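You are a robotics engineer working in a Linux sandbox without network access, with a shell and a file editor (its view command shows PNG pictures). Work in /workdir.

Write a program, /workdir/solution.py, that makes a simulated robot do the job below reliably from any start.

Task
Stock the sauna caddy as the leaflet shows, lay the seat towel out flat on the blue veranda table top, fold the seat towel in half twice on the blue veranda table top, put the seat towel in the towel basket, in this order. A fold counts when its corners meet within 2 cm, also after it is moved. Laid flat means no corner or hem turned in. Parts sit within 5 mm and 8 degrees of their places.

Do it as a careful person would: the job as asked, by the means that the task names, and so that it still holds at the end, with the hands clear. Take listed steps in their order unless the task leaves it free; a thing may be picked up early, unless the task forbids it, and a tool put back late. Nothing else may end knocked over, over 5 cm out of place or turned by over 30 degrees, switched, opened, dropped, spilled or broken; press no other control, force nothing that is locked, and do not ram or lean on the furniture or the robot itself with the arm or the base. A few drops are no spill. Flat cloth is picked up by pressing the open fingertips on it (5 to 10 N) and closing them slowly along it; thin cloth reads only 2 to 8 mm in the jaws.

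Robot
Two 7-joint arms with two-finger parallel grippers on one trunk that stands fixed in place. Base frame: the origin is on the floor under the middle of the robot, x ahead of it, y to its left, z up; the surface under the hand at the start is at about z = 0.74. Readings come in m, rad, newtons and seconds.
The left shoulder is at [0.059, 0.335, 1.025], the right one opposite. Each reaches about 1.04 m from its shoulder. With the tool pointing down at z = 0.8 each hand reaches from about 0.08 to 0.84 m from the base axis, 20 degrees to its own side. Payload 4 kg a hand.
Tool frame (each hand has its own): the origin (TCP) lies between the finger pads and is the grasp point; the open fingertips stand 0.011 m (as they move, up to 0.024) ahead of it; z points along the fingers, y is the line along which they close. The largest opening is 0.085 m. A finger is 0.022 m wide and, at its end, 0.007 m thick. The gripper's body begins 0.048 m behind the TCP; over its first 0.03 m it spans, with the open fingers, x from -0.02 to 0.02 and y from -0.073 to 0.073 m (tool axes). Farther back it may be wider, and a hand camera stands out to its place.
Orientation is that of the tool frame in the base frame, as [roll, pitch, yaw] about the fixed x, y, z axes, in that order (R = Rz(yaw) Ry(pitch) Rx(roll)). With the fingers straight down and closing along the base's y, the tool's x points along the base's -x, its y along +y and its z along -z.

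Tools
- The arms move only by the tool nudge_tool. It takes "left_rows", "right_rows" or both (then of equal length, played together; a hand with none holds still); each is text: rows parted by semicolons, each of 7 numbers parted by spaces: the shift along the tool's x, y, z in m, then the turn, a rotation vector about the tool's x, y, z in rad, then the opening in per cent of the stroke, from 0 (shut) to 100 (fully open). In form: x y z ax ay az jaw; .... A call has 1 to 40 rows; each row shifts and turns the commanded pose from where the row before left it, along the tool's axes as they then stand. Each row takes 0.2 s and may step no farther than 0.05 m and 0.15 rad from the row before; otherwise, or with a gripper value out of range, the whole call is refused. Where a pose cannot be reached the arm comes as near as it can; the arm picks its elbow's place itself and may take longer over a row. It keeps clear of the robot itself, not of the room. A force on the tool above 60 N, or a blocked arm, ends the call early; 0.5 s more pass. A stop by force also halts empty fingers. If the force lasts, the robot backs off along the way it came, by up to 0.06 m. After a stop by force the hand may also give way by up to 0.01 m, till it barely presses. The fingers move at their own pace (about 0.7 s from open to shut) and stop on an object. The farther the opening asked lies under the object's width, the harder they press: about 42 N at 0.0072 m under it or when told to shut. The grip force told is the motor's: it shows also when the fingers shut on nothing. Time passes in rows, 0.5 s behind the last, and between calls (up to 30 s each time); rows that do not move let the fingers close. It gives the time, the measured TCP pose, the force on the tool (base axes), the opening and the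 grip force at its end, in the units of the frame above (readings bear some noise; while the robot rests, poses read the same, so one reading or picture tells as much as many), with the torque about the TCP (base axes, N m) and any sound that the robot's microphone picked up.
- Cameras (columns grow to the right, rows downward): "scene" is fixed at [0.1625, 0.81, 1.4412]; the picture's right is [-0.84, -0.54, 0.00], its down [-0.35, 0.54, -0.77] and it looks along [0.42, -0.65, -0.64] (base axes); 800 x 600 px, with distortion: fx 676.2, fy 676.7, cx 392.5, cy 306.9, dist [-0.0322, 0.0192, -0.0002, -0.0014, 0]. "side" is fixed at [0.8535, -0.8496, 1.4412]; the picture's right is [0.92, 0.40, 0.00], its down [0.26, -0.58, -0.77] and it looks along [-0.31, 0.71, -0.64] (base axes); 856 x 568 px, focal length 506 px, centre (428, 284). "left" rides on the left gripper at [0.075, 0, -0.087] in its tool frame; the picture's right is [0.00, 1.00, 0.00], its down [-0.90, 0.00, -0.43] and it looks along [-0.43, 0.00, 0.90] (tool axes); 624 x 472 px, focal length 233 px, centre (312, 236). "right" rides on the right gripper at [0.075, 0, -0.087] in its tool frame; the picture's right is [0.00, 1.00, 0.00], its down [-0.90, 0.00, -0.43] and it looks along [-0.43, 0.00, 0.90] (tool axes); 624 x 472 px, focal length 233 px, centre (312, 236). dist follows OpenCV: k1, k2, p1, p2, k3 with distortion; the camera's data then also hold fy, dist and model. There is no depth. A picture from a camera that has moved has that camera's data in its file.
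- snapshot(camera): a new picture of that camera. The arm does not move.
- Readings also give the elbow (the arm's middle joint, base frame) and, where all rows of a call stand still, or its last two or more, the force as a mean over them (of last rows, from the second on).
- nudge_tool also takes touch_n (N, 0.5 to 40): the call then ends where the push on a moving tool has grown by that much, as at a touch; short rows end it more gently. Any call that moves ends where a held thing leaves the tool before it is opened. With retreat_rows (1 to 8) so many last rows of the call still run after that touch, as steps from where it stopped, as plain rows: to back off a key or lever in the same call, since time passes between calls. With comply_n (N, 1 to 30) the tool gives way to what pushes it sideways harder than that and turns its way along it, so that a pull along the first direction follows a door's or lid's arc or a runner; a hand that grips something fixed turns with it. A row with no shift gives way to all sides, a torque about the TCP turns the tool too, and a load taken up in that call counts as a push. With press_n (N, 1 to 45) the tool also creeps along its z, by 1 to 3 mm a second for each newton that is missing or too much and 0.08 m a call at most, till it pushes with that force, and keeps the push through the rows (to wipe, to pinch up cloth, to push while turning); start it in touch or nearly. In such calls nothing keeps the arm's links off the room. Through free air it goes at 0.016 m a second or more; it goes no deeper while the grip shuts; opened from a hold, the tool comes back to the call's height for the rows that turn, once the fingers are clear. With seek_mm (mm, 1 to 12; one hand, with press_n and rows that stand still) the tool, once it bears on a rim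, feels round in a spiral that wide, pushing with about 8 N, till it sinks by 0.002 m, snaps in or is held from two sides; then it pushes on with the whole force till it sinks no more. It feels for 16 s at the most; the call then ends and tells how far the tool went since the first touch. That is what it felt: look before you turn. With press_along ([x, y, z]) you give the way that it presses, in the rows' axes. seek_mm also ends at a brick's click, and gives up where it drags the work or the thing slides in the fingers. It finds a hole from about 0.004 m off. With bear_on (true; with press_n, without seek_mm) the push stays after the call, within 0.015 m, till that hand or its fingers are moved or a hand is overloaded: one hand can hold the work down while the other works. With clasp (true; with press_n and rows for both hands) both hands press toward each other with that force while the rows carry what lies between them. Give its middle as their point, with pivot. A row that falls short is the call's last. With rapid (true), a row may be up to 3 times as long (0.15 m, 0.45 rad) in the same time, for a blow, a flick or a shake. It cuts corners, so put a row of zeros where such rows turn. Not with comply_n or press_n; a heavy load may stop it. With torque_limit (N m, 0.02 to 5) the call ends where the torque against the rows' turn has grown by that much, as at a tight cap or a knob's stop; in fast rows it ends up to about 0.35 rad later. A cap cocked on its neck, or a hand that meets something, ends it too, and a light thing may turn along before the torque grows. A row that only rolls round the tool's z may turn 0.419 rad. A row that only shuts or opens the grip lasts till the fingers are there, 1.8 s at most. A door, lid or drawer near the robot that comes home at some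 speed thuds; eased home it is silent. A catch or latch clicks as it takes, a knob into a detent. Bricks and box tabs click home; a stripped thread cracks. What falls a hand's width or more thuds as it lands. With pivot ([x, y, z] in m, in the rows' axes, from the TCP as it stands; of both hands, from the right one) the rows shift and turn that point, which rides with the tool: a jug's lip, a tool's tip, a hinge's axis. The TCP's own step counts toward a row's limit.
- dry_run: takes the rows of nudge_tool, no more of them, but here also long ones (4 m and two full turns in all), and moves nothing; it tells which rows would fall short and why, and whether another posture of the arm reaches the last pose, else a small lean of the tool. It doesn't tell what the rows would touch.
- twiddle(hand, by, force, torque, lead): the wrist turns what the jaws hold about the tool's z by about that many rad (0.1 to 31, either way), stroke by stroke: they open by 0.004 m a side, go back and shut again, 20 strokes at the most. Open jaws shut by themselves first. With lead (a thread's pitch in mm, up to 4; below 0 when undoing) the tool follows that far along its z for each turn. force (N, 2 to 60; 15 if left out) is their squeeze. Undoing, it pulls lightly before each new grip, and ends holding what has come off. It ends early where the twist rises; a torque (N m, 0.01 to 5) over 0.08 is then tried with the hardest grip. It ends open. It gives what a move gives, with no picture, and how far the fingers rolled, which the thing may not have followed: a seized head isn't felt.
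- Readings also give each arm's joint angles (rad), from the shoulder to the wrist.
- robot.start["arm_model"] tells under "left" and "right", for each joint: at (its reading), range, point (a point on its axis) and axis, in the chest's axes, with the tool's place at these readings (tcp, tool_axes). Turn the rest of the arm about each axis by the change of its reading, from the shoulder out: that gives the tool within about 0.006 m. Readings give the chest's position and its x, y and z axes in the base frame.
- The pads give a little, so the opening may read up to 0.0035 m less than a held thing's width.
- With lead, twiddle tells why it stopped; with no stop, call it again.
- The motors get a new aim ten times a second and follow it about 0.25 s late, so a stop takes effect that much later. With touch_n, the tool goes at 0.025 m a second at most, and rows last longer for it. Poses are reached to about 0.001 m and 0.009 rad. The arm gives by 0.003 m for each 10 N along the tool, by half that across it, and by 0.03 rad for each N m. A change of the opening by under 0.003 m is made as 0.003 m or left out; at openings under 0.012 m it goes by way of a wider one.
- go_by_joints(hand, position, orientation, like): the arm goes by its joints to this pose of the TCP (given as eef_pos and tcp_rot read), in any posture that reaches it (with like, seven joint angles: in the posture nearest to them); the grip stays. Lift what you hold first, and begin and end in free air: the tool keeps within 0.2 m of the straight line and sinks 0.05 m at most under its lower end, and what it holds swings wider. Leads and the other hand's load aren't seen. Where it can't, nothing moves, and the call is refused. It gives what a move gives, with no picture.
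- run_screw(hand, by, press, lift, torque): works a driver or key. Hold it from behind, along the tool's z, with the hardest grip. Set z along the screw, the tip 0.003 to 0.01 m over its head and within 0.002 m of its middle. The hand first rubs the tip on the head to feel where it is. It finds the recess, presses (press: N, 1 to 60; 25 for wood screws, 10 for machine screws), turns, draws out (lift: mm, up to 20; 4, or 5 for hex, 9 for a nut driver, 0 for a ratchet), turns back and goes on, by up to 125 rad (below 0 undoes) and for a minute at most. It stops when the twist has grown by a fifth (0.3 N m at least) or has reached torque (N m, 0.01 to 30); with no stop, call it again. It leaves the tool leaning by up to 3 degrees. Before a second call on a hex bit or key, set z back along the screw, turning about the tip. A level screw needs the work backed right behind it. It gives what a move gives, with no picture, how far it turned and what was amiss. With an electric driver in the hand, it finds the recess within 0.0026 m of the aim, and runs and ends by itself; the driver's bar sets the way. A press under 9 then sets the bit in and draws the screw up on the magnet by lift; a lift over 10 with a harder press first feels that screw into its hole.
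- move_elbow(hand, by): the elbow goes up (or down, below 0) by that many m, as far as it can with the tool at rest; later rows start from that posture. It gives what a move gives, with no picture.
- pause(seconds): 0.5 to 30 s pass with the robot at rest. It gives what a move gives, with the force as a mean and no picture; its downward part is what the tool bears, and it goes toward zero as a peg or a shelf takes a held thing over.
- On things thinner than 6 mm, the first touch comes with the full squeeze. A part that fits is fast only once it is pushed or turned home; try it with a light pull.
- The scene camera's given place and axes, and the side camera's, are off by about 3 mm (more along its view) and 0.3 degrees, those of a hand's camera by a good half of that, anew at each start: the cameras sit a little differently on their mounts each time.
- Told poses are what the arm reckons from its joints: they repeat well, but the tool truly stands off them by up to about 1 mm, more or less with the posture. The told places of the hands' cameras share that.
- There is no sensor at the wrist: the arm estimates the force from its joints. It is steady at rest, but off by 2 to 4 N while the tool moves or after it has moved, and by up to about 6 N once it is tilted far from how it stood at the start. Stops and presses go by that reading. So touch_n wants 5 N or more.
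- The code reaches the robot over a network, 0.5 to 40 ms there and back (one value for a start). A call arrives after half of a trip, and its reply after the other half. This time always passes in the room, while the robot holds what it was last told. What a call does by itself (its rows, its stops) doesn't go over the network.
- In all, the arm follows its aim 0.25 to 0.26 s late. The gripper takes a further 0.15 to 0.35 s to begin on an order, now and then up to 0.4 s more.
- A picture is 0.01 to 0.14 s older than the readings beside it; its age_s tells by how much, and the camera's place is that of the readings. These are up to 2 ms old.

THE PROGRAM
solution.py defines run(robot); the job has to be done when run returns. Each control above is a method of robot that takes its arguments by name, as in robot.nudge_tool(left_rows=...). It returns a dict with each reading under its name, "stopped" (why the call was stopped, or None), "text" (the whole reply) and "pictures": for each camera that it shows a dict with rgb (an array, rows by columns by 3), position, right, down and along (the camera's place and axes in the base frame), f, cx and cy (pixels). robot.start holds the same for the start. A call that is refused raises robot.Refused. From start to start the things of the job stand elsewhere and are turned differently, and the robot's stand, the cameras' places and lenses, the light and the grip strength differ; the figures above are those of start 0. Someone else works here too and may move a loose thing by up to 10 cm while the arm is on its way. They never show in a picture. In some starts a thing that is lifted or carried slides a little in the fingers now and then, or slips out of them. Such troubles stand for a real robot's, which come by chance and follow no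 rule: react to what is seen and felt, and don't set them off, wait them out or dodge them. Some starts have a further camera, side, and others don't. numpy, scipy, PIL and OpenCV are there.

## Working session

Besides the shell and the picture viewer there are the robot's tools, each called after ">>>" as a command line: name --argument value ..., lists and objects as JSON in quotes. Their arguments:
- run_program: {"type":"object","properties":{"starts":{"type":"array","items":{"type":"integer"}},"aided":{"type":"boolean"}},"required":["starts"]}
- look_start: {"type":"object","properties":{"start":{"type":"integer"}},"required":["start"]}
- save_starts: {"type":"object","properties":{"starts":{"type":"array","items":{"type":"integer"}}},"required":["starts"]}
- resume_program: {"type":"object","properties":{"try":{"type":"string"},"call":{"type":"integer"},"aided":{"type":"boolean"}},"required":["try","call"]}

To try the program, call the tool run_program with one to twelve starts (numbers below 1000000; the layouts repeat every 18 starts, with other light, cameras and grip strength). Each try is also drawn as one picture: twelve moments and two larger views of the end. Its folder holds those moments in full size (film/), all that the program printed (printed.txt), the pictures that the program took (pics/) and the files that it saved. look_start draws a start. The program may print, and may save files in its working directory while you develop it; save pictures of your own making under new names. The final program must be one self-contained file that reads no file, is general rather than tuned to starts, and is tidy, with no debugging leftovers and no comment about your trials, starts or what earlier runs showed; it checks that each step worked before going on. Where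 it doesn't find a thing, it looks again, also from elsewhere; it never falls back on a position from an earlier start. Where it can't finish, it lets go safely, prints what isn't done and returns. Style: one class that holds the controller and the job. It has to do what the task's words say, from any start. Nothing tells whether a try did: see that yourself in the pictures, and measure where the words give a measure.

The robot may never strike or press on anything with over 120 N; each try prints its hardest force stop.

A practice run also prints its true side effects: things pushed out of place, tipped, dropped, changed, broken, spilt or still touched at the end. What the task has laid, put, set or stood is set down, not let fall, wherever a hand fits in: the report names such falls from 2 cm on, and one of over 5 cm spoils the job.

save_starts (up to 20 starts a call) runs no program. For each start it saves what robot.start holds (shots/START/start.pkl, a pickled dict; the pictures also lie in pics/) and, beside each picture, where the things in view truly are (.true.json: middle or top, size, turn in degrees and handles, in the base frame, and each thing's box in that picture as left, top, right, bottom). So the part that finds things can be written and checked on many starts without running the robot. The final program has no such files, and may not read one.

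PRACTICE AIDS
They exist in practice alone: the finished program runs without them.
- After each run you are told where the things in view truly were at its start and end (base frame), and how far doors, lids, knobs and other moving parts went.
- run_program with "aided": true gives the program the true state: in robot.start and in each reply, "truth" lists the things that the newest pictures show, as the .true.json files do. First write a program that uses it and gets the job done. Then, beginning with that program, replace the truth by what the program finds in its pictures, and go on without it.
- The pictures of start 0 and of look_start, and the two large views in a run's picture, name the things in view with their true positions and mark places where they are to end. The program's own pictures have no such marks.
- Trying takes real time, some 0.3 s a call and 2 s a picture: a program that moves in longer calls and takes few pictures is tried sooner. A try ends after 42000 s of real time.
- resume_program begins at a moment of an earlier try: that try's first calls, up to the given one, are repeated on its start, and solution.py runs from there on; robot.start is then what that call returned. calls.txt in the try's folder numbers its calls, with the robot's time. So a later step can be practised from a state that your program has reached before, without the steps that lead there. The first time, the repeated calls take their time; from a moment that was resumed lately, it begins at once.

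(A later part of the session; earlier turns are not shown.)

```bash
cd /workdir; sed -n 1380,1877p dev/core.py
```

```text
        Returns whether both jaws have cloth."""
        poses, drift = self.hands_at(hold, gap), np.sign(hold.tilt) * forward(hold)
        ready = self.approach(hold, gap) and self.move({hand: [pose._replace(z=pose.z + 0.025)] for hand, pose in poses.items()}, rest=1)
        self.hold = shifted(self.hold, gap / 2 * drift)
        return ready and self.pinch(poses, drift, most)

    def lay(self, plan, gap):
        """Pinch the cloth and carry out a planned lay. Returns whether both hands kept it to the end."""
        if not self.pinch_pair(plan.grip, gap):
            self.drop(*SIDE)
            return False
        held = self.carry(self.hold._replace(lift=0.05), *plan.up, rest=5) and self.grips(*SIDE)
        self.note("hung", held, [self.width(hand) for hand in SIDE])
        held = held and self.carry(plan.down[0], pace=0.02, rest=1)
        if held and self.carry(*plan.down[1:], pace=0.025) and self.grips(*SIDE):
            self.release(*plan.off)
            return True
        self.abandon()
        return False

    def release(self, hold, *sweep):
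        """Open the fingers on the way to a hold, sweep on through more holds, and leave."""
        self.carry(hold, gap=0.03, rest=3)
        if sweep:
            self.carry(*sweep, gap=0.03, pace=0.012)
        self.carry(self.hold._replace(lift=0.15, tilt=0.0), gap=0.03)
        self.park(*SIDE)

    def abandon(self):
        """Set down in the clear whatever the hands still hold."""
        holding = [hand for hand in SIDE if self.grips(hand)]
        if holding and all(self.goal[hand].gap == 0 for hand in SIDE):
            self.measure_hold()
            aside = sum(SIDE[hand] for hand in holding) * self.hold.span / 2
            self.carry(self.hold._replace(lift=max(self.hold.lift, 0.25)),
                       Hold(self.site[0], self.site[1] - aside / 2, 0.4, np.pi / 2, self.hold.span))
        if len(holding) == 2:
            self.carry(Hold(self.site[0] + 0.08, self.site[1], 0.02, np.pi / 2, min(self.hold.span, 0.3)))
        elif holding:
            hand = holding[0]
            self.park(OTHER[hand])
            self.go(hand, *(self.leaning(hand, self.site + (ahead, SIDE[hand] * aside), lift, 0.0, 0.0)
                            for ahead, aside, lift in ((0.0, -0.05, 0.4), (0.05, 0.12, 0.02))))
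        self.drop(*SIDE)

    def draw_out(self, hand):
        """Hang the towel from one hand, draw it along the table, and pinch its tail with the other hand."""
        way = np.array([0.0, SIDE[hand]])
        here, line = np.array(self.goal[hand][:2]), self.site + (0.02, 0.0)
        self.go(OTHER[hand], self.park_pose(OTHER[hand])._replace(y=line[1] - 0.45 * SIDE[hand], yaw=-0.6 * SIDE[hand]))
        self.go(hand, self.leaning(hand, (2 * here + line) / 3, 0.2, self.goal[hand].yaw, 0.0),
                self.leaning(hand, line - 0.18 * way, 0.55, 0.0, 0.0), rest=4)
        if not self.grips(hand):
            return False
        self.go(hand, *(self.leaning(hand, line + along * way, lift, 0.0, 0.0) for along, lift in ((0.0, 0.4), (0.19, 0.19), (0.23, 0.16))),
                pace=0.035)
        cloth = self.map_towel(self.look_down(OTHER[hand], line - 0.16 * way + (0.03, 0.0), 1.02)) if self.grips(hand) else None
        self.tell("kite")
        if cloth is None:
            return False
        tail = find_tip(cloth, -way)
        corners = [corner for corner in find_corners(cloth) if (corner[0] - tail[0]) @ way < 0.05]
        self.note("corners", np.round(corners, 3).tolist())
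        return self.pinch_tip(OTHER[hand], *min(corners or [tail], key=lambda corner: corner[0] @ way))

    def stretch(self):
        """Lift the towel by both hands and part them until it is taut. Returns whether both still have it."""
        self.measure_hold()
        self.twist = {hand: np.pi * np.round(self.goal[hand].yaw / np.pi) - np.pi / 2 for hand in SIDE}
        place = np.array(self.goal["left"][:2]), np.array(self.goal["right"][:2])
        self.move({hand: [self.leaning(hand, at, 0.17, self.twist[hand] + self.hold.angle, 0.0)] for hand, at in zip(SIDE, place)})
        self.hold = self.hold._replace(lift=0.17)
        if self.grips(*SIDE) and self.carry(Hold(*self.site, 0.3, np.pi / 2, min(self.hold.span, 0.3))):
            self.carry(self.hold._replace(span=0.51), touch_n=5)
            self.measure_hold()
            self.note("span", self.hold.span)
            self.carry(self.hold._replace(span=self.hold.span - 0.012))
        return self.grips(*SIDE)

    def open_heap(self, cloth, turn):
        """Take the towel by a tip and by the corner that then hangs lowest, and lay it down stretched between them."""
        middle = cloth.outline.mean(0)
        tips = sorted((find_tip(cloth, heading(angle)) for angle in np.arange(0, 2 * np.pi, np.pi / 8)),
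                      key=lambda found: -np.linalg.norm(found[0] - middle))
        tips = [(tip, inward) for tip, inward in tips[2 * (turn % 4):]
                if np.all(self.room(tip + 0.02 * inward) > (0.02, 0.06, 0.07, 0.05))]
        tip, inward = tips[0] if tips else (middle, unit(self.site - middle))
        hand = "left" if tip[1] > middle[1] else "right"
        self.park(*SIDE)
        if not self.pinch_tip(hand, tip, inward):
            return self.park(hand)
        for passes in range(3):
            if not (self.draw_out(hand) and self.stretch()):
                return self.abandon()
            if self.hold.span > 0.36 or passes == 2:
                break
            self.carry(self.hold._replace(lift=0.06, span=min(self.hold.span, 0.28)))
            self.drop(hand)
            hand = OTHER[hand]
        line = self.site + (0.11, 0.0) + np.arange(-0.3, 0.3, 0.005)[:, None] * (0, 1)
        free = line[np.all(self.room(line) > (0.0, 0.075, 0.085, 0.045), axis=1) | (np.abs(line - self.site)[:, 1] < 0.15)]
        end = Hold(*free.mean(0), 0.008, np.pi / 2, min(self.hold.span, np.ptp(free[:, 1])))
        if not self.carry(shifted(end, (-0.3, 0.0), 0.31)._replace(span=self.hold.span), shifted(end, (-0.12, 0.0), 0.12), end, pace=0.03):
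            return self.abandon()
        self.release(end)

    def lay_by_hem(self, cloth, hem, kind):
        """Take a hem with both hands and lay the towel out behind it. Returns whether there was room to try.

        The hands keep away from the corners, which would stay creased, except from sharp ones, where the layers meet."""
        line, depth, gap = hem.line, 0.046, 0.058
        inward = leftward(line[-1] - line[0])
        for margin, short in product((0.065, 0.035), depth + np.array([0.0, 0.02, 0.04])):
            ends = [spaced(way, 0.016 if unit(leg(cloth, way[0], 0.07)) @ unit(leg(cloth, way[0], -0.07)) > 0.35 else margin)[1]
                    for way in (line, line[::-1])]
            right, left = sorted(ends, key=lambda end: end[1] + 0.4 * end[0] * (line[0, 1] + line[-1, 1]) / 2)
            edge = hold_between(*raised([left, right], 0.0))
            facing = np.sign(inward @ forward(edge))
            grip = shifted(edge, (depth - gap / 2) * facing * forward(edge))._replace(tilt=0.05 * facing)
            angle = np.pi / 2 if kind != "side" else 0.0 if left[0] > right[0] else np.pi
            way = heading(angle + np.pi / 2 if kind == "side" else np.pi * (kind == "near"))
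            ahead = np.sign(way @ heading(angle - np.pi / 2))
            end = Hold(*(self.site + (hem.drop / 2 - short) * way), 0.01, angle, grip.span, LEAN * ahead)
            plan = self.plan_lay(grip, gap, end, way, hem.drop - depth + 0.015, ((0.004, 0.01), (0.05, 0.008)))
            if plan is not None:
                self.note("LAY", kind, "flip" if ahead * facing > 0 else "keep", way.round(), hem.drop, round(grip.span, 3))
                self.last_lay = kind
                self.balked = [] if self.lay(plan, gap) else self.balked + [kind]
                return True
        return False

    def stroke(self, hand, tip, way, floor):
        """The poses of a pinned stroke toward a tip, by opening, push and slope; None where the hand has no room."""
        for swerve, turn in product((0.0, 0.35, -0.35, 0.7, -0.7), (0.0, np.pi)):
            along = way @ spin(swerve)
            yaw, slack = self.wrist_yaw(hand, tip, self.nearest_yaw(hand, tip, along) + turn)

            def pose(gap, lift, rise):
                return self.leaning(hand, tip + (gap / 2 - PIN) * along, floor + lift + min(rise, 0.0), yaw, gap,
                                    rise / np.hypot(gap + 0.007, rise) * along)

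            if slack > 0.08 and (floor or all(self.fits(hand, pose(gap, 0.0, 0.004)) for gap in (0.014, STROKE))):
                return pose
        return None

    def iron(self, tips, floor=0.0):
        """Flatten tips of the cloth: one finger pins it, and as the jaws open the other one skims outward over the tip.

        `tips` has, for each hand, the point where a tip belongs, the way outward, and how deep it is turned in.
        The outer finger rises as it meets a turned-in tip, to turn it like a page, and ends by laying it down."""
        strokes = {hand: self.stroke(hand, tip, way, floor) for hand, (tip, way, _) in tips.items()}
        strokes = {hand: pose for hand, pose in strokes.items() if pose}
        self.note("iron", list(strokes), [round(1000 * tips[hand][2]) for hand in strokes])
        gaps = np.arange(0.012, PIN - 0.004, 0.004)
        if not strokes or not self.move({hand: [pose(gaps[0], lift, SKIM) for lift in (0.1, 0.03)]
                                         for hand, pose in strokes.items()}, rest=1):
            return
        paths = {}
        for hand, pose in strokes.items():
            self.go(hand, pose(gaps[0], -0.004, SKIM), touch_n=6)
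            level = self.tool(hand)[0][2] - pose(gaps[0], 0.0, SKIM).z - 0.002
            self.note("level", hand, round(level + 0.002, 4))
            cut = tips[hand][2]
            rises = np.interp(gaps + 0.007 - PIN + 2 * cut, (0.003, 0.012), (0.0015, 0.011)) if cut else np.full(len(gaps), SKIM)
            steps = list(zip(gaps, rises)) + [(gaps[-1], rise) for rise in (rises[-1], SKIM, 0.001, 0.001, SKIM)]
            paths[hand] = [pose(gap, level, rise)._replace(gap=next_gap) for (gap, rise), (next_gap, _) in zip(steps[:1] + steps, steps)]
        self.move(paths, rest=2, stroking=True)
        self.peek(*strokes)
        for lift in (0.03, 0.1):
            self.move({hand: [pose(steps[-1][0], lift, SKIM)] for hand, pose in strokes.items()})

    def smooth(self, cloth, corners, least):
        """Iron those corners of the flat towel that lack some least length, two at a time."""
        self.park(*SIDE)
        for edge in edges(corners, heading(0.0)):
            cuts = cdist(edge, cloth.outline).min(1)
            self.iron({hand: (tip, unit(np.sign(within(np.r_[corners.mean(0), bearing(edge[1] - edge[0])], tip)) @ spin(-bearing(edge[1] - edge[0]))),
                              max(cut, 0.014) * (cut > 0.007))
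                       for hand, tip, cut in zip(("right", "left"), edge, cuts) if cut >= least})
            self.peek(*SIDE)
        self.park(*SIDE)

    def lies_as(self, cloth, size, stray, misfit):
        """The corners, long side first, if the cloth lies as a rectangle of a size within some limits; otherwise None."""
        if cloth is None or cloth.cut:
            return None
        corners, strayed = fit_sheet(cloth)
        sides = np.linalg.norm(np.roll(corners, -1, 0) - corners, axis=1)
        first = int(sides[0] + sides[2] < sides[1] + sides[3])
        errors = np.roll(sides, -first) - np.tile(size, 2)
        self.note("sheet", np.round(errors * 1000), "stray", round(strayed * 1000, 1), "area", round(cloth.area / np.prod(size), 3))
        return np.roll(corners, -first, 0) if strayed < stray and np.abs(errors).max() < misfit else None

    def choose_lay(self, cloth, corners):
        """The kind of lay that best mends a towel which lies nearly flat.

        A lay opens what is turned up at the trailing hem; what is tucked under has to pass over the table's edge."""
        near, far = (cdist(edge, cloth.outline).min(1).max() > FLAT for edge in edges(corners, heading(0.0)))
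        length, width = (np.linalg.norm(np.diff(edges(corners, heading(angle)), axis=1), axis=-1).min() for angle in (0.0, np.pi / 2))
        if self.last_lay == "flip" and (far or width < TOWEL[1] - 0.01):
            return "near"
        if length < TOWEL[0] - 0.012:
            return "flip" if self.last_lay == "side" and width > TOWEL[1] - 0.01 and not near else "far" if self.last_lay == "side" else "side"
        if self.last_lay != "far" and (near or not far and self.last_lay != "near"):
            return "far"
        return "near" if self.last_lay == "far" and width < TOWEL[1] - 0.01 else "flip"

    def spread(self, cloth, turn, wish):
        """Open the towel further: by a hem where one shows, if possible with the kind of lay wished for, otherwise by its tips."""
        options = []
        for hem in find_hems(cloth) if self.stalled < 3 else []:
            far = leftward(hem.line[-1] - hem.line[0])[0] < 0
            for kind in ["side"] if hem.drop == TOWEL[0] else ["far"] if far else ["near", "flip"]:
                liking = (kind == wish) + 0.15 * (kind == "far") - 0.1 * (kind == "flip") - 0.2 * (kind == self.last_lay)
                options.append((hem.merit + liking - 0.6 * self.balked.count(kind), hem, kind))
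        options.sort(key=lambda option: -option[0])
        self.note("hems", wish, [(np.round(hem.line[[0, -1]], 3).tolist(), round(float(merit), 2), kind) for merit, hem, kind in options[:3]])
        if any(self.lay_by_hem(cloth, hem, kind) for _, hem, kind in options[:10]):
            self.stalled = self.stalled + 1 if cloth.area < 0.75 * np.prod(TOWEL) else 0
        else:
            self.stalled, self.last_lay = 0, None
            self.open_heap(cloth, turn)

    def lay_flat(self):
        """Open the towel out until it lies flat. Returns its corners, or None."""
        smoothed, unseen = False, 0
        for turn in range(30):
            self.park(*SIDE)
            cloth = self.see_towel(self.site)
            unseen += cloth is None
            if unseen > 2 or self.state["t"] > PATIENCE:
                break
            corners = self.lies_as(cloth, TOWEL, 0.07, 0.05)
            lack = 1.0 if corners is None else cdist(corners, cloth.outline).min(1).max()
            if not smoothed and 0.006 < lack < 0.045 and self.lies_as(cloth, TOWEL, 0.045, 0.014) is not None:
                self.note("STEP smooth", lack)
                self.smooth(cloth, corners, 0.006)
                smoothed = True
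            elif lack < FLAT and self.lies_as(cloth, TOWEL, FLAT + 0.001, 0.012) is not None:
                self.inspect("flat")
                return corners
            elif cloth is not None:
                self.spread(cloth, turn, None if corners is None else self.choose_lay(cloth, corners))
                smoothed = False
        return None

    # ---- folding and stowing ----

    def slide(self, steps):
        """Rest the fingertips on the towel and slide it along through the hands' poses in some steps. Returns whether they arrived."""
        if not self.move({hand: [pose._replace(z=pose.z + 0.02)] for hand, pose in steps[0].items()}, rest=1):
            return False
        paths = {}
        for hand, pose in steps[0].items():
            for _ in range(2):  # the force's reading may tell of a touch in the air
                self.go(hand, pose._replace(z=pose.z - 0.01), touch_n=5)
                level = self.tool(hand)[0][2] - pose.z - 0.002
                if level < 0:
                    break
            self.note("level", hand, round(level + 0.002, 4))
            paths[hand] = [step[hand]._replace(z=step[hand].z + level) for step in steps]
        return self.move(paths, pace=0.025, rest=1, stroking=True)

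    def uncrumple(self, layers):
        """Where a scooped edge has crumpled between the fingers, open them till it springs straight and shut them again."""
        for hand in 3 * list(SIDE):
            if 0.005 < self.width(hand) - SQUEEZED[layers] < 0.02:
                for ahead, rise, gap, rest in ((-0.008, 0.0, 0.024, 2), (0.0, -0.004, 0.0, 4), (0.0, 0.0, 0.0, 0)):
                    self.go(hand, self.hands_at(shifted(self.hold, (ahead, 0.0), rise), gap)[hand], rest=rest, stroking=True)
                self.note("chewed", hand, self.width(hand))
                self.peek(hand)

    def scoop(self, corners, layers):
        """Pull the towel's near edge out over the table's, lift it from below and take all its layers by their faces.

        Returns where the corners lay once they had been pulled along, or None if a hand has not got every layer."""
        self.note("seen", np.round(1000 * corners).tolist())
        near, margin = edges(corners, heading(0.0))[0], 0.03 if layers == 1 else 0.021
        start = hold_between(*raised([inset(near, -margin), inset(near, margin)], 0.0))
        play = 0.06 + max(0.0, 0.5 * (self.front - NEAREST))
        corners = within(np.r_[start[:2], start.angle], corners)

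        def hands(edge, inside, lift, gap, tilt):
            lift, upright = max(lift, layers * LAYER - max(tilt, 0.0) * gap), np.sqrt(1 - tilt ** 2)
            hold = shifted(edge, (inside - min(lift, 0.0) * tilt / upright + gap / 2 * upright) * forward(edge))
            return self.hands_at(hold._replace(lift=lift, tilt=tilt), gap)

        self.twist = {"left": 0.0, "right": -np.pi} if layers == 1 else {"left": np.pi, "right": -2 * np.pi}
        if not self.approach(shifted(start, (0.02, 0.0)), 0.06):
            return self.park(*SIDE)
        for extra in (0.0, 0.002, 0.006):
            spare = STAGGER * (layers - 1) + extra
            slant = 0.39 if layers > 1 and not extra and self.front > NEAREST + 0.025 else 0.32
            brink = start._replace(x=self.front - OVERHANG - spare, y=np.clip(start.y, -play, play), angle=np.pi / 2)
            if not self.slide([hands(Hold(*step), -0.012, 0.0, 0.06, -0.04) for step in np.linspace(start, brink, 6)]):
                break
            self.true_corners("pulled")
            self.peek(*SIDE)
            steps = [hands(brink, inside + spare * (inside > -0.01), lift * (1 + spare / 0.04) if lift < 0 else lift, gap, share * slant)
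                     for inside, lift, gap, share in SCOOP]
            self.move({hand: [late[hand]._replace(gap=step[hand].gap) for late, step in zip(steps, steps[1:])] for hand in SIDE},
                      rest=2, stroking=True)
            self.note("scooped", [self.width(hand) for hand in SIDE], self.state["stopped"])
            self.true_corners("scooped")
            self.peek(*SIDE)
            self.hold = shifted(brink, (SCOOP[-1, 0] + spare, 0.0), SCOOP[-1, 1])._replace(tilt=slant)
            self.lip = LIP + spare
            self.uncrumple(layers)
            if self.grips(*SIDE) and min(map(self.width, SIDE)) > SQUEEZED[layers]:
                return placed(np.r_[brink[:2], brink.angle], corners)
            steps = [hands(brink, inside + spare * (inside > 0.01), lift, gap, share * slant) for inside, lift, gap, share in UNSCOOP]
            self.move({hand: [step[hand] for step in steps] for hand in SIDE}, rest=1, stroking=True)
            start = brink
        return self.park(*SIDE)

    def let_down(self, way, *hands):
        """Let a scooped edge go, hand after hand, and tip it over along a way. The corners keep their place if theirs is the last."""
        holds = [shifted(self.hold, ahead * way, rise) for ahead, rise in LEAVE]
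        for hand in hands:
            poses = [self.hands_at(hold, 0.022)[hand] for hold in holds]
            self.go(hand, poses[0], rest=3)
            self.go(hand, *poses[1:], pace=0.012)
            self.true_corners("let " + hand)
        self.hold = holds[-1]
        self.carry(self.hold._replace(lift=0.15, tilt=0.0), gap=0.022)
        self.peek(*SIDE)
        self.park(*SIDE)

    def swung(self, flap, past, high):
        """The hold of a flap whose edge is some share of its free length past the crease and over the table."""
        tips = (flap.near + flap.far) / 2 + past * flap.free[:, None] * unit(flap.far - flap.near)
        hold = hold_between(*raised(tips, 0.009 + flap.layers * LAYER + high * flap.free.mean()))
        return hold._replace(span=flap.span, splay=0.3, cant=high * (flap.free[0] - flap.free[1]))

    def swing_over(self, flap):
        """Swing a flap over till its crease forms; if that is not in the middle, swing back and try with another length.

        Returns the flap as it was last seen, or None if the hands were stopped."""
        steps, z = UPSWING, TABLE + flap.layers * LAYER
        for tries_left in (2, 1, 0):
            if not self.carry(*(self.swung(flap, *step) for step in steps), pace=0.03, rest=2):
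                return None
            far, creases = [], []
            for hand, corner, middle in zip(SIDE, flap.far, (flap.near + flap.far) / 2):
                view, aside = self.look(hand), np.array([0.0, SIDE[hand]])
                far.append(sight_corner(view, corner, aside, z))
                creases.append(sight_edge(view, middle, heading(np.pi), aside, z + 0.0016 * flap.layers))
            slip = far - flap.far
            spare = (np.subtract(far, creases) - (flap.far - flap.near) / 2)[:, 0] - BULGE[flap.layers]
            self.note("raw", np.round(1000 * spare, 1))
            if flap.layers > 1:  # the folded side stands too high to be sighted well
                slip[1, 1] = slip[0, 1]
                spare[:] = spare[0] + np.clip(spare[1] + 0.004 - spare[0], -0.01, 0.01) / 4
            slip[:, 1] = slip[:, 1].mean() - 0.0015
            self.true_corners("over")
            self.note("slip", np.round(1000 * slip).tolist(), "spare", np.round(1000 * spare, 1), "free", np.round(1000 * flap.free))
            flap = flap._replace(near=flap.near + slip * (1, 0), far=flap.far + slip)
            if not tries_left or abs(spare.mean()) + np.ptp(spare) / 4 < 0.006:
                return flap
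            flap, steps = flap._replace(free=flap.free + np.clip(spare + 0.3 * spare.mean(), -0.03, 0.02)), UPSWING[5:2:-1] + UPSWING[2:]

    def fold(self, corners, layers, size):
        """Bring the near edge, drawn taut, over onto the far one. Returns the corners of the folded towel, or None."""
        self.note("STEP fold", layers)
        corners = self.scoop(corners, layers)
        if corners is None:
            return None
        near, far = edges(corners, heading(0.0))[:, ::-1]
        free = np.linalg.norm(far - near, axis=1) / 2 - self.lip - 3 * STAGGER * (layers - 1)
        self.note("aim", np.round(1000 * corners).tolist(), np.round(self.hold, 4))
        flap = self.swing_over(Flap(near, far, free, 1.05 * self.hold.span, layers))
        if flap is None:
            return self.abandon()
        for lean in (1.0, 0.75, 0.5, 0.25, 0.0):
            end = self.swung(flap, DOWNSWING[-1][0], 0.0)._replace(tilt=-0.55 * lean, splay=0.15 + 0.15 * lean)
            if all(self.fits(hand, pose) for hand, pose in self.hands_at(shifted(end, (LEAVE[2][0], 0.0), LEAVE[2][1]), 0.022).items()):
                break
        holds = [self.swung(flap, past, high)._replace(tilt=(0.9 - 2 * high) * end.tilt, splay=end.splay) for past, high in DOWNSWING]
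        if not self.carry(*holds, end, pace=0.02, rest=1):
            return self.abandon()
        held = self.grips(*SIDE)
        self.note("lean", lean, [self.width(hand) for hand in SIDE], np.round(self.hold, 4))
        self.true_corners("down")
        self.peek(*SIDE)
        self.let_down(forward(end), "right", "left")
        cloth = self.see_towel((near + 3 * far).mean(0) / 4, 1.05)
        self.inspect("half" if layers == 1 else "quarter")
        return self.lies_as(cloth, size, 0.02, 0.024) if held else None

    def fold_once(self, corners):
        return self.fold(corners, 1, HALF)

    def fold_again(self, corners):
        """Turn the halved towel so that an end faces the robot, and fold that end over."""
        middle = edges(corners, heading(0.0)).mean(0)
        start = hold_between(*raised([inset(middle, -0.07), inset(middle, 0.07)], LAYER))
        play = 0.035 + 0.6 * (self.front - NEAREST)
        spots = np.array([(self.front + HALF[0] / 2 + 0.01, share * play) for share in (0, -0.5, 0.5, -1, 1)])
        spare = self.room(spots[:, None] + spaced(SQUARE * HALF, 0.005))[..., 1:] - (0.07, 0.15, 0.04)
        spot = spots[np.minimum(spare.min((1, 2)), 0).argmax()]
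        holds = [shifted(start, (spot - start[:2]) * (share, share ** 2))._replace(angle=start.angle + share * (np.pi - start.angle))
                 for share in np.linspace(0, 1, 12)]
        self.note("STEP turn", holds[-1].y)
        if self.approach(start, STROKE) and self.slide([self.hands_at(hold, STROKE) for hold in holds]):
            self.hold = holds[-1]
            self.carry(self.hold._replace(lift=0.1), READY, gap=STROKE)
        self.park(*SIDE)
        corners = self.lies_as(self.see_towel(spot - (0.04, 0.0)), HALF, 0.035, 0.035)
        self.inspect("half")
        return None if corners is None else self.fold(squared(corners, 1, HALF), 2, QUARTER)

    def spin_to(self, start, end, turn):
        """Slide the twice folded towel by its middle to a place, turning it on the way. Returns how it then looks."""
        path = [self.leaning("right", start + share * (end - start), 2 * LAYER, share ** 2 * turn - max(turn, 0) - 0.3, STROKE)
                for share in np.linspace(0, 1, 8)]
        if self.go("right", path[0]._replace(z=path[0].z + 0.1)):
            self.slide([{"right": pose} for pose in path])
        self.rise("right", 0.88)
        return self.see_towel(end, 1.0, "right")

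    def stow(self, corners):
        """Take the folded towel by the end where its corners meet and lay it in the basket. Returns whether it lies neatly there."""
        self.note("STEP stow")
        self.park(*SIDE)
        self.follow_basket()
        near, far = edges(corners, heading(0.0))[:, 1]
        cloth = self.spin_to(corners.mean(0), np.array([self.front + 0.15, 0.0]), -np.pi - bearing(far - near))
        self.inspect("moved")
        corners = self.lies_as(cloth, QUARTER, 0.022, 0.028)
        self.note("mismatch", cloth and mismatch(cloth))
        if corners is None or self.state["t"] < LAST_ROUND and mismatch(cloth) > 1:
            return False
        if self.scoop(squared(corners, 0, QUARTER), 4) is None:
            return False
        length, grip = QUARTER[0] - self.lip - 0.008, self.hold
        rises = [shifted(grip, (ahead * length, 0.0), high * length) for ahead, high in ((0.05, 0.15), (0.25, 0.5), (0.6, 0.9), (0.8, 1.3))]
        holds = [Hold(*placed(self.basket, (QUARTER[0] / 2 + 0.008 - gone * length, 0.0)), 0.018 + high * length,
                      self.basket[2] + np.pi / 2, grip.span, tilt) for gone, high, tilt in DESCENT]
        if not (self.carry(*rises, holds[0], pace=0.025, rest=3) and self.grips(*SIDE)):
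            return self.abandon()
        self.true_corners("hung")
        self.peek(*SIDE)
        if not self.carry(*holds[1:], pace=0.02, rest=1):
            return self.abandon()
        self.true_corners("down")
        self.peek(*SIDE)
        self.let_down(-0.55 * forward(self.hold), "left", "right")
        cloth = self.see_towel(self.basket[:2], 1.0, "right")
        self.inspect("stowed")
        folded = self.lies_as(cloth, QUARTER, 0.03, 0.04) is not None and mismatch(cloth) < 1
        self.note("mismatch", cloth and mismatch(cloth))
        self.note("inside", cloth and np.round(1000 * np.percentile(within(self.basket, cloth.outline), (0, 100), axis=0)).tolist())
        return folded and bool(np.all(np.abs(within(self.basket, cloth.outline)) < np.add(BASKET[:2], 0.02) / 2))

    # ---- the whole job ----

    def tend_towel(self):
        """Lay the towel flat, fold it twice and stow it; after a step that went wrong, begin again by laying it flat."""
        for _ in range(6):
            self.done = 1
            corners = self.lay_flat()
            for fold in (self.fold_once, self.fold_again):
                if corners is not None:
                    self.done += 1
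                    corners = fold(corners)
            if corners is not None and self.stow(corners):
                self.done = len(STEPS)
            if self.done == len(STEPS) or self.state["t"] > LAST_ROUND:
                return

    def leave(self):
        """Lower whatever a hand still holds till it rests, let it go, and take the hands clear."""
        for hand in SIDE:
            self.resync(hand)
            if self.state[hand + "_finger_force"] > 5 and self.width(hand) > SQUEEZED[1]:
                self.go(hand, self.goal[hand]._replace(z=TABLE + 0.035), touch_n=6)
                self.set_gap(hand, self.width(hand) + 0.015)
        self.park(*SIDE)

    def work(self):
        """Do the job, leave the hands clear, and say what is not done."""
        try:
            self.home("right")
            self.done = int(self.stock_caddy())
            self.note("STOCKED", self.done)
            self.park("left")
            if self.done and self.find_site():
                self.tend_towel()
        except (self.robot.Refused, ValueError) as trouble:
            self.note("TROUBLE", __import__("traceback").format_exc())
            print("Cannot go on:", trouble)
        self.leave()
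        if self.done < len(STEPS):
            print("Not done:", "; ".join(STEPS[self.done:]))


def run(robot):
    SaunaJob(robot).work()
```

```bash
cd /workdir; sed -n 520,900p dev/core.py
```

```text
    length = np.linalg.norm(np.diff(line, axis=0), axis=1).sum()
    probes = spaced(line, 0.002)[:int(length / 0.002) + 1, None] + np.array(depths)[:, None] * leftward(line[-1] - line[0])
    return sample(cloth.red, ((probes - cloth.origin) / CELL)[..., ::-1]).max(1) > 0.5


def leg(cloth, point, reach):
    """The way from a point of the outline to the one that lies a reach farther along it (or back, below 0)."""
    onward = np.roll(cloth.outline, -np.linalg.norm(cloth.outline - point, axis=1).argmin(), 0)[::int(np.sign(reach))]
    return onward[np.argmax(np.linalg.norm(onward - point, axis=1) > abs(reach))] - point


def bluntness(cloth, point, reaches):
    """How far the outline is from a square corner with straight legs at a point (rad)."""
    ahead, behind = (np.array([bearing(leg(cloth, point, way * reach)) for reach in reaches]) for way in (1, -1))
    return np.abs(wrap(behind[:, None] - ahead - np.pi / 2)).max()


def find_hems(cloth):
    """Stretches of the outline that look like hems; the stripes run along the short hems and across the long ones."""
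    corners = vertices(cloth.outline, 0.003)
    blunt = np.array([min(bluntness(cloth, corner, (0.025, 0.06)), 1.0) for corner in corners])
    hems = []
    for first in range(len(corners)):
        for count in range(2, min(len(corners), 10) + 1):
            chosen = (first + np.arange(count)) % len(corners)
            line = corners[chosen]
            chord = np.linalg.norm(line[-1] - line[0])
            if not 0.235 < chord < TOWEL[0] + 0.025 or np.any(unit(np.diff(line, axis=0)) @ unit(line[-1] - line[0]) < 0.7):
                continue
            flaws = 0.15 * blunt[chosen[[0, -1]]].sum() + 2 * np.abs((line - line[0]) @ leftward(line[-1] - line[0])).max()
            lined = red_along(cloth, line, np.arange(0.001, 0.022, 0.002)).mean()
            crossings = 0.002 * np.diff(np.flatnonzero(np.diff(np.int8(red_along(cloth, line, (0.012, 0.014)))) > 0))
            if lined > 0.8 and chord < TOWEL[1] + 0.025:
                hems.append(Hem(line, TOWEL[0], chord / TOWEL[1] - flaws - (1 - lined)))
            elif chord > 0.8 * TOWEL[0] and np.sum(np.abs(crossings - STRIPE_PITCH) < 0.007) >= 4:
                hems.append(Hem(line, TOWEL[1], chord / TOWEL[0] - flaws))
    return hems


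def find_corners(cloth):
    """Places where the outline shows one of the towel's own corners, and the way from each into the cloth."""
    found = []
    for point in vertices(cloth.outline, 0.003):
        ahead, behind = leg(cloth, point, 0.035), leg(cloth, point, -0.035)
        lined = [red_along(cloth, point + np.array(line), np.arange(0.001, 0.022, 0.002)).mean()
                 for line in ((0.15 * ahead, ahead), (behind, 0.15 * behind))]
        if bluntness(cloth, point, (0.018, 0.035)) < 0.45 and max(lined) > 0.85 and min(lined) < 0.7:
            found.append((point, unit(unit(ahead) + unit(behind))))
    return found


def find_tip(cloth, direction):
    """The outline's farthest point in a direction, and the way from there into the cloth."""
    tip = cloth.outline[np.argmax(cloth.outline @ direction)]
    ahead, behind = bearing(leg(cloth, tip, 0.035)), bearing(leg(cloth, tip, -0.035))
    return tip, heading(ahead + (behind - ahead) % (2 * np.pi) / 2)


def fit_sheet(cloth):
    """The four corners of straight sides laid along the outline, and how far the outline strays from them."""
    points = spaced(cloth.outline, 0.003)
    corners = cv2.boxPoints(cv2.minAreaRect(np.float32(points))).astype(float)
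    for _ in range(3):
        normals = leftward(np.roll(corners, -1, 0) - corners)
        nearest = np.abs(np.sum((points[:, None] - corners) * normals, axis=-1)).argmin(1)
        if np.bincount(nearest, minlength=4).min() < 5:
            break
        lines = np.array([cv2.fitLine(np.float32(1000 * points[nearest == side]), cv2.DIST_L1, 0, 0.01, 0.01)[:, 0]
                          for side in range(4)])
        normals = leftward(lines[:, :2])
        levels = np.sum(normals * lines[:, 2:], axis=1) / 1000
        corners = np.array([np.linalg.lstsq(normals[[side - 1, side]], levels[[side - 1, side]], rcond=None)[0]
                            for side in range(4)])
    strays = np.linalg.norm(spaced(corners, 0.002)[:, None] - points, axis=-1)
    return corners, max(strays.min(0).max(), strays.min(1).max())


def mismatch(cloth):
    """How ill the layers of the twice folded towel meet at its near right corner; up to 1 is neat.

    Layers that miss each other show in the outline, and in how far the top one's first stripe lies from the end."""
    corners, stray = fit_sheet(cloth)
    corner, after, _, before = np.roll(corners, -np.argmin(corners.sum(1)), 0)
    across, along = sorted((after - corner, before - corner), key=np.linalg.norm)
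    probes = plane_grid((0.015, -0.01), (0.06, 0.06), 0.001)
    red = sample(cloth.red, ((corner + probes @ unit(np.array([across, along])) - cloth.origin) / CELL)[..., ::-1]) > 0.5
    stripe = np.median(np.max(red * probes[..., 1], axis=1))
    length, width = np.linalg.norm([along, across], axis=1) - QUARTER
    return max(stray / 0.0165, abs(length) / 0.02, abs(width - 0.003) / 0.0115, abs(stripe - 0.0225) / 0.016)


def edges(corners, way):
    """A sheet's rear and front edge along a way, each from its right end to its left one."""
    pairs = np.split(corners[np.argsort(corners @ way)], 2)
    return np.array([pair[np.argsort(pair @ leftward(way))] for pair in pairs])


def inset(edge, distance):
    """The point of an edge at a distance from its start, or from its end if the distance is below 0."""
    return edge[int(distance < 0)] + distance * unit(edge[1] - edge[0])


def squared(corners, side, size):
    """A folded sheet's corners as its open side (0 right, 1 left) tells them; the creases stand too high to be measured."""
    near, far = edges(corners, heading(0.0))[:, side]
    return placed(np.r_[(near + far) / 2, bearing(far - near)], (SQUARE + (0.0, 0.5 - side)) * size)


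def hold_between(left, right):
    """The hold whose fingertips are at two points, given as x, y and height over the table."""
    return Hold(*(left + right) / 2, np.pi / 2 + wrap(bearing(left - right) - np.pi / 2), np.linalg.norm(left - right))


def forward(hold):
    return heading(hold.angle - np.pi / 2)


def wrist(pose):
    return pose[:3] - 0.31 * tool_axes(pose)[:, 2]


def forearm(hand, pose):
    """Points along a forearm whose elbow is up."""
    arm = wrist(pose) - SHOULDER[hand]
    span = np.linalg.norm(arm)
    along = min((span ** 2 + UPPER_ARM ** 2 - FOREARM ** 2) / (2 * span), UPPER_ARM)
    elbow = along * unit(arm) + np.sqrt(UPPER_ARM ** 2 - along ** 2) * unit(np.cross(arm, np.cross(UP, arm)))
    return SHOULDER[hand] + np.linspace(elbow, arm, 20)


def shifted(hold, step, rise=0.0):
    return hold._replace(x=hold.x + step[0], y=hold.y + step[1], lift=hold.lift + rise)


class SaunaJob:
    """The controller of both arms and the job that they do."""

    def __init__(self, robot):
        self.robot = robot
        self.state = robot.start
        self.mount = {hand: np.zeros(6) for hand in SIDE}
        self.goal = {hand: Pose(0, 0, 0, 0.0) for hand in SIDE}
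        for hand in SIDE:
            self.resync(hand)
        self.caddy = None
        self.leaflet = None
        self.basket = None
        self.front = None
        self.site = None
        self.hold = None
        self.lip = LIP
        self.twist = {}
        self.last_lay = None
        self.stalled = 0
        self.balked = []
        self.loose = {}
        self.stocked = []
        self.done = 0

    # ---- arms ----

    def tool(self, hand):
        """The measured place and axes of a tool."""
        return (np.array(self.state[hand + "_eef_pos"]),
                Rotation.from_euler("xyz", self.state[hand + "_tcp_rot"]).as_matrix())

    def width(self, hand):
        return self.state[hand + "_gripper_width"]

    def resync(self, hand):
        """Take the measured pose as the hand's goal."""
        place, axes = self.tool(hand)
        yaw, pitch, roll = Rotation.from_matrix(axes * [-1, 1, -1]).as_euler("ZYX")
        old = self.goal[hand]
        self.goal[hand] = Pose(*place, old.yaw + wrap(yaw - old.yaw), -pitch, roll, old.gap)

    def move(self, paths, pace=0.045, rest=0, stroking=False, **options):
        """Lead each hand of `paths` through its list of poses. Returns whether they arrived.

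        Hands that are stroking go on when the robot stops them because cloth has slid off their fingers."""
        at = {hand: self.tool(hand) for hand in paths}
        rows = [{hand: Pose(*at[hand][0], *self.goal[hand][3:]) for hand in paths}]
        for leg in zip(*paths.values()):
            begin, change = rows[-1], {hand: np.subtract(end, rows[-1][hand]) for hand, end in zip(paths, leg)}
            count = int(np.ceil(max(max(np.linalg.norm(way[:3]) / pace, np.linalg.norm(way[3:6]) / 0.12, 1) for way in change.values())))
            rows += [{hand: Pose(*(begin[hand] + share * change[hand]))._replace(gap=end.gap) for hand, end in zip(paths, leg)}
                     for share in np.arange(1, count + 1) / count]
        self.goal.update(rows[-1])
        rows = rows[1:] + rows[-1:] * rest
        while rows:
            texts = {hand + "_rows": row_text(at[hand], [row[hand] for row in rows[:40]]) for hand in paths}
            self.state = self.robot.nudge_tool(**texts, **options)
            slid = stroking and re.search(r"row (\d+).*left the tool", self.state["stopped"] or "")
            if slid:
                at, rows = {hand: self.tool(hand) for hand in paths}, rows[max(int(slid[1]) - 1, 1):]
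            elif self.state["stopped"] or any(np.linalg.norm(self.tool(hand)[0] - pose[:3]) > 0.015 for hand, pose in rows[:40][-1].items()):
                break
            else:
                at, rows = {hand: (pose[:3], tool_axes(pose)) for hand, pose in rows[:40][-1].items()}, rows[40:]
        arrived = not (rows and self.state["stopped"])
        for hand in paths:
            (place, axes), goal = self.tool(hand), self.goal[hand]
            miss = np.linalg.norm(place - goal[:3])
            if self.state["stopped"] or miss > 0.01 or Rotation.from_matrix(axes.T @ tool_axes(goal)).magnitude() > 0.025:
                self.resync(hand)
            arrived = arrived and miss < 0.015
        return arrived

    def go(self, hand, *poses, **options):
        return self.move({hand: poses}, **options)

    def rise(self, hand, z):
        if self.goal[hand].z < z:
            self.go(hand, self.goal[hand]._replace(z=z))

    def set_gap(self, hand, gap, rest=1):
        """Move only the fingers."""
        self.goal[hand] = self.goal[hand]._replace(gap=gap)
        row = f"0 0 0 0 0 0 {100 * np.clip(gap / STROKE, 0, 1):.1f}"
        self.state = self.robot.nudge_tool(**{hand + "_rows": "; ".join([row] * (1 + rest))})

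    def wrist_yaw(self, hand, place, yaw):
        """The turn equal to yaw that the wrist can reach at a place, and how far it is from the wrist's ends."""
        azimuth = bearing(np.subtract(place[:2], SHOULDER[hand][:2]))
        wound = (SIDE[hand] * (yaw - azimuth) + 0.3) % (2 * np.pi) - 0.3
        return azimuth + SIDE[hand] * wound, min(wound - 0.12, 5.45 - wound)

    def spare_reach(self, hand, pose):
        """How far a pose lies inside what the arm's length and the wrist's bend allow."""
        arm = wrist(pose) - SHOULDER[hand]
        span = np.linalg.norm(arm)
        slant = np.arccos(np.clip((span ** 2 + FOREARM ** 2 - UPPER_ARM ** 2) / (2 * span * FOREARM), -1, 1))
        return min(0.728 - span, span - 0.245, 0.2 * (1.95 + slant - np.arccos(arm @ tool_axes(pose)[:, 2] / span)))

    def park_pose(self, hand):
        return Pose(0.4, 0.3 * SIDE[hand], 1.12, 0.2 * SIDE[hand], gap=self.goal[hand].gap)

    def untwist(self, hand, pose):
        """Go to a pose in the usual posture. Returns whether the robot could."""
        try:
            self.state = self.robot.go_by_joints(hand=hand, position=list(pose[:3]), like=POSTURE,
                                                 orientation=Rotation.from_matrix(tool_axes(pose)).as_euler("xyz").tolist())
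        except self.robot.Refused as refusal:
            self.note("REFUSED", refusal)
            return False
        self.goal[hand] = pose
        self.resync(hand)
        return True

    def home(self, hand):
        """Go to the parking place in the usual posture; a wrist that has flipped over may have to be stretched out for that."""
        pose = self.park_pose(hand)
        self.rise(hand, 1.05)
        if not self.untwist(hand, pose):
            stretched = pose._replace(x=0.64, z=1.3, pitch=1.15)
            self.go(hand, pose, stretched)
            self.untwist(hand, stretched)
            self.go(hand, pose)
            self.untwist(hand, pose)

    # ---- pictures ----

    def look(self, hand):
        """A picture from a hand's camera, with its gradients and a mask of what the fingers leave free."""
        picture = self.robot.snapshot(camera=hand)["pictures"][hand]
        return self.make_view(hand, picture, self.tool(hand), self.width(hand))

    def make_view(self, hand, picture, tool, gap):
        rgb = np.asarray(picture["rgb"], np.float32) / 255
        told = np.array(picture["position"]), np.array([picture[key] for key in ("right", "down", "along")])
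        view = remounted(dict(hand=hand, rgb=rgb, told=told, f=picture["f"], tool=tool,
                              centre=np.array([picture["cx"], picture["cy"]]) - 0.5), self.mount[hand])
        soft = view["soft"] = cv2.GaussianBlur(np.sqrt(rgb), (0, 0), 0.7)
        view["gx"], view["gy"] = (cv2.Sobel(soft, cv2.CV_32F, *order) / 8 for order in ((1, 0), (0, 1)))
        logs = np.log(soft ** 2 + 0.02)
        view["tint"] = np.dstack([logs[..., 0] - logs[..., 1], logs[..., 2] - logs[..., 1], logs.max(-1)])
        free = np.ones(rgb.shape[:2], np.float32)
        for box in hand_boxes(gap)[:6]:
            corners = project(view, tool[0] + box_points([box], 1.0) @ tool[1].T)
            cv2.fillConvexPoly(free, cv2.convexHull(corners.astype(np.int32)), 0)
        view["free"] = cv2.erode(free, np.ones((9, 9), np.uint8), borderType=cv2.BORDER_CONSTANT, borderValue=0)
        return view

    # ---- the caddy ----

    def spot_caddy(self, view):
        """The caddy's frame by a match of its light top and dark holes, and how good the match is."""
        cell = 0.004
        grid = plane_grid(view["origin"][:2] - 0.6, view["origin"][:2] + 0.6, cell)
        pixels = project(view, raised(grid, CADDY_TOP))
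        red = np.sqrt(cv2.GaussianBlur(view["rgb"][..., 0], (0, 0), 1.0))
        free = sample(view["free"], pixels)
        image = free * sample(red, pixels) + (1 - free) * 0.6
        patch = plane_grid((-0.184, -0.184), (0.186, 0.186), cell)
        best = (-1.0, None)
        for yaw in np.arange(0, 2 * np.pi, np.pi / 36):
            local = patch @ spin(yaw)
            outside = (np.abs(local) - np.array(CADDY_SIZE) / 2).max(-1)
            wood = outside < 0
            for part in PARTS:
                wood &= np.linalg.norm(local - part.hole, axis=-1) > radius(part) + HOLE_PLAY
            counted = (outside < 0.012).astype(np.float32)
            stencil = counted * (wood - wood.sum() / counted.sum()).astype(np.float32)
            total, squares = (cv2.filter2D(values, -1, counted) for values in (image, image ** 2))
            spread = np.sqrt(np.maximum(squares - total ** 2 / counted.sum(), 0) + 0.002 * counted.sum())
            match = cv2.filter2D(image, -1, stencil) / (spread * np.linalg.norm(stencil))
            peak = np.unravel_index(np.argmax(match), match.shape)
            if match[peak] > best[0]:
                best = match[peak], np.r_[grid[peak], yaw]
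        return best[1], best[0]

    def caddy_hits(self, view, frame, reach):
        """Where the caddy's edges show near their expected pixels: indices, pixels and normals."""
        points, tangents = caddy_edges()
        pixels, normals = image_normals(view, raised(placed(frame, points), CADDY_TOP), raised(tangents @ spin(frame[2]).T, 0))
        offsets = np.arange(-reach - 1, reach + 1.01, 0.5)
        lines = pixels[:, None] + offsets[:, None] * normals[:, None]
        profile = sample(cv2.GaussianBlur(view["rgb"][..., 0], (0, 0), 0.6), lines)
        fall = profile[:, :-2] - profile[:, 2:]
        peak = 1 + np.argmax(fall[:, 1:-1], axis=1)
        before, at, after = (fall[np.arange(len(fall)), peak + k] for k in (-1, 0, 1))
        offset = offsets[peak + 1] + 0.25 * np.clip((after - before) / np.maximum(2 * at - before - after, 1e-6), -1, 1)
        clear = sample(view["free"], lines).min(1) > 0.5
        found = np.flatnonzero(clear & (at > 0.02) & (at >= before) & (at >= after))
        return found, (pixels + offset[:, None] * normals)[found], normals[found], clear.sum()

    def fit_caddy(self, views, frame, reaches=(5, 2.5, 1.5), calibrate=False):
        """Fit the caddy's frame to its edges, and the camera's mount too if asked. Returns frame and support."""
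        hand, points = views[0]["hand"], caddy_edges()[0]
        values = np.r_[frame, 0.0, self.mount[hand]]
        free = 10 if calibrate else 4
        doubt = np.r_[0.02, 0.02, 0.2, 0.3, 0.002, 0.002, 0.004, [0.004] * 3]
        expected = np.r_[frame, np.zeros(7)]

        def misses(trial, hits, softness):
            trial = np.r_[trial, values[free:]]
            rims = raised(placed(trial, points), CADDY_TOP)
            gaps = np.concatenate([((project(remounted(view, trial[4:]), rims[found]) - pixels) * normals).sum(1) + trial[3]
                                   for view, (found, pixels, normals, _) in zip(views, hits)])
            return np.r_[gaps / (1 + (gaps / softness) ** 2) ** 0.35, 0.6 * ((trial - expected) / doubt)[:free]]

        for reach in reaches:
            hits = [self.caddy_hits(remounted(view, values[4:]), values, reach) for view in views]
            fit = least_squares(misses, values[:free], args=(hits, reach / 4), x_scale=doubt[:free], max_nfev=15)
            values[:free] = fit.x
        support = np.sum(np.abs(misses(fit.x, hits, np.inf)[:-free]) < 0.7) / max(sum(hit[3] for hit in hits), 60)
        if calibrate and support > 0.5 and np.all(np.abs(values[4:]) < 4 * doubt[4:]):
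            self.mount[hand] = values[4:]
        return values[:3], support

    def find_caddy(self, view):
        """The caddy's frame in a picture, tried both ways round, and its support."""
        frame = self.spot_caddy(view)[0]
        flipped = np.r_[placed(frame, (0, 0.009)), frame[2] + np.pi]
        guesses = [frame, flipped] + ([] if self.caddy is None else [self.caddy])
        return max((self.fit_caddy([view], guess) for guess in guesses), key=lambda fit: fit[1])

    def calibrate(self, views):
        """See the caddy from three more sides, to learn its place and how the left camera truly sits."""
        views = list(views)
        base = self.wrist_yaw("left", self.caddy, bearing(self.caddy[:2] - SHOULDER["left"][:2]) + 0.25)[0]
        for turn, z in ((0.0, 0.97), (1.5, 0.92), (3.0, 0.95)):
            self.go("left", Pose(*self.caddy[:2], z, base + turn), rest=2)
            views.append(self.look("left"))
        frame, support = self.fit_caddy(views, self.caddy, (8, 4, 2, 1.5), calibrate=True)
        self.note("calibrated", frame, support, self.mount["left"] * 1000)
        if self.mount["left"].any():
            self.caddy = frame

    # ---- picking and placing ----

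    def obstacles(self, spared):
        """All but one part, as upright posts: rows of x, y, radius, top."""
        posts = [(*place, radius(part), TABLE + height(part)) for part, place in self.loose.items() if part != spared]
        posts += [(*placed(self.caddy, part.hole), radius(part), CADDY_FLOOR + height(part))
                  for part in self.stocked if part != spared]
        posts += [(*place, 0.003, CADDY_TOP) for place in spaced(placed(self.caddy, SQUARE * CADDY_SIZE), 0.01)]
        if self.leaflet is not None:
            face = plane_grid((0.0, -0.21), (0.181, 0.211), 0.015).reshape(-1, 2)
            posts += list(np.c_[placed(self.leaflet, face), np.full(len(face), 0.01), TABLE + 0.015 + 1.45 * face[:, 0]])
        if self.basket is not None:
```

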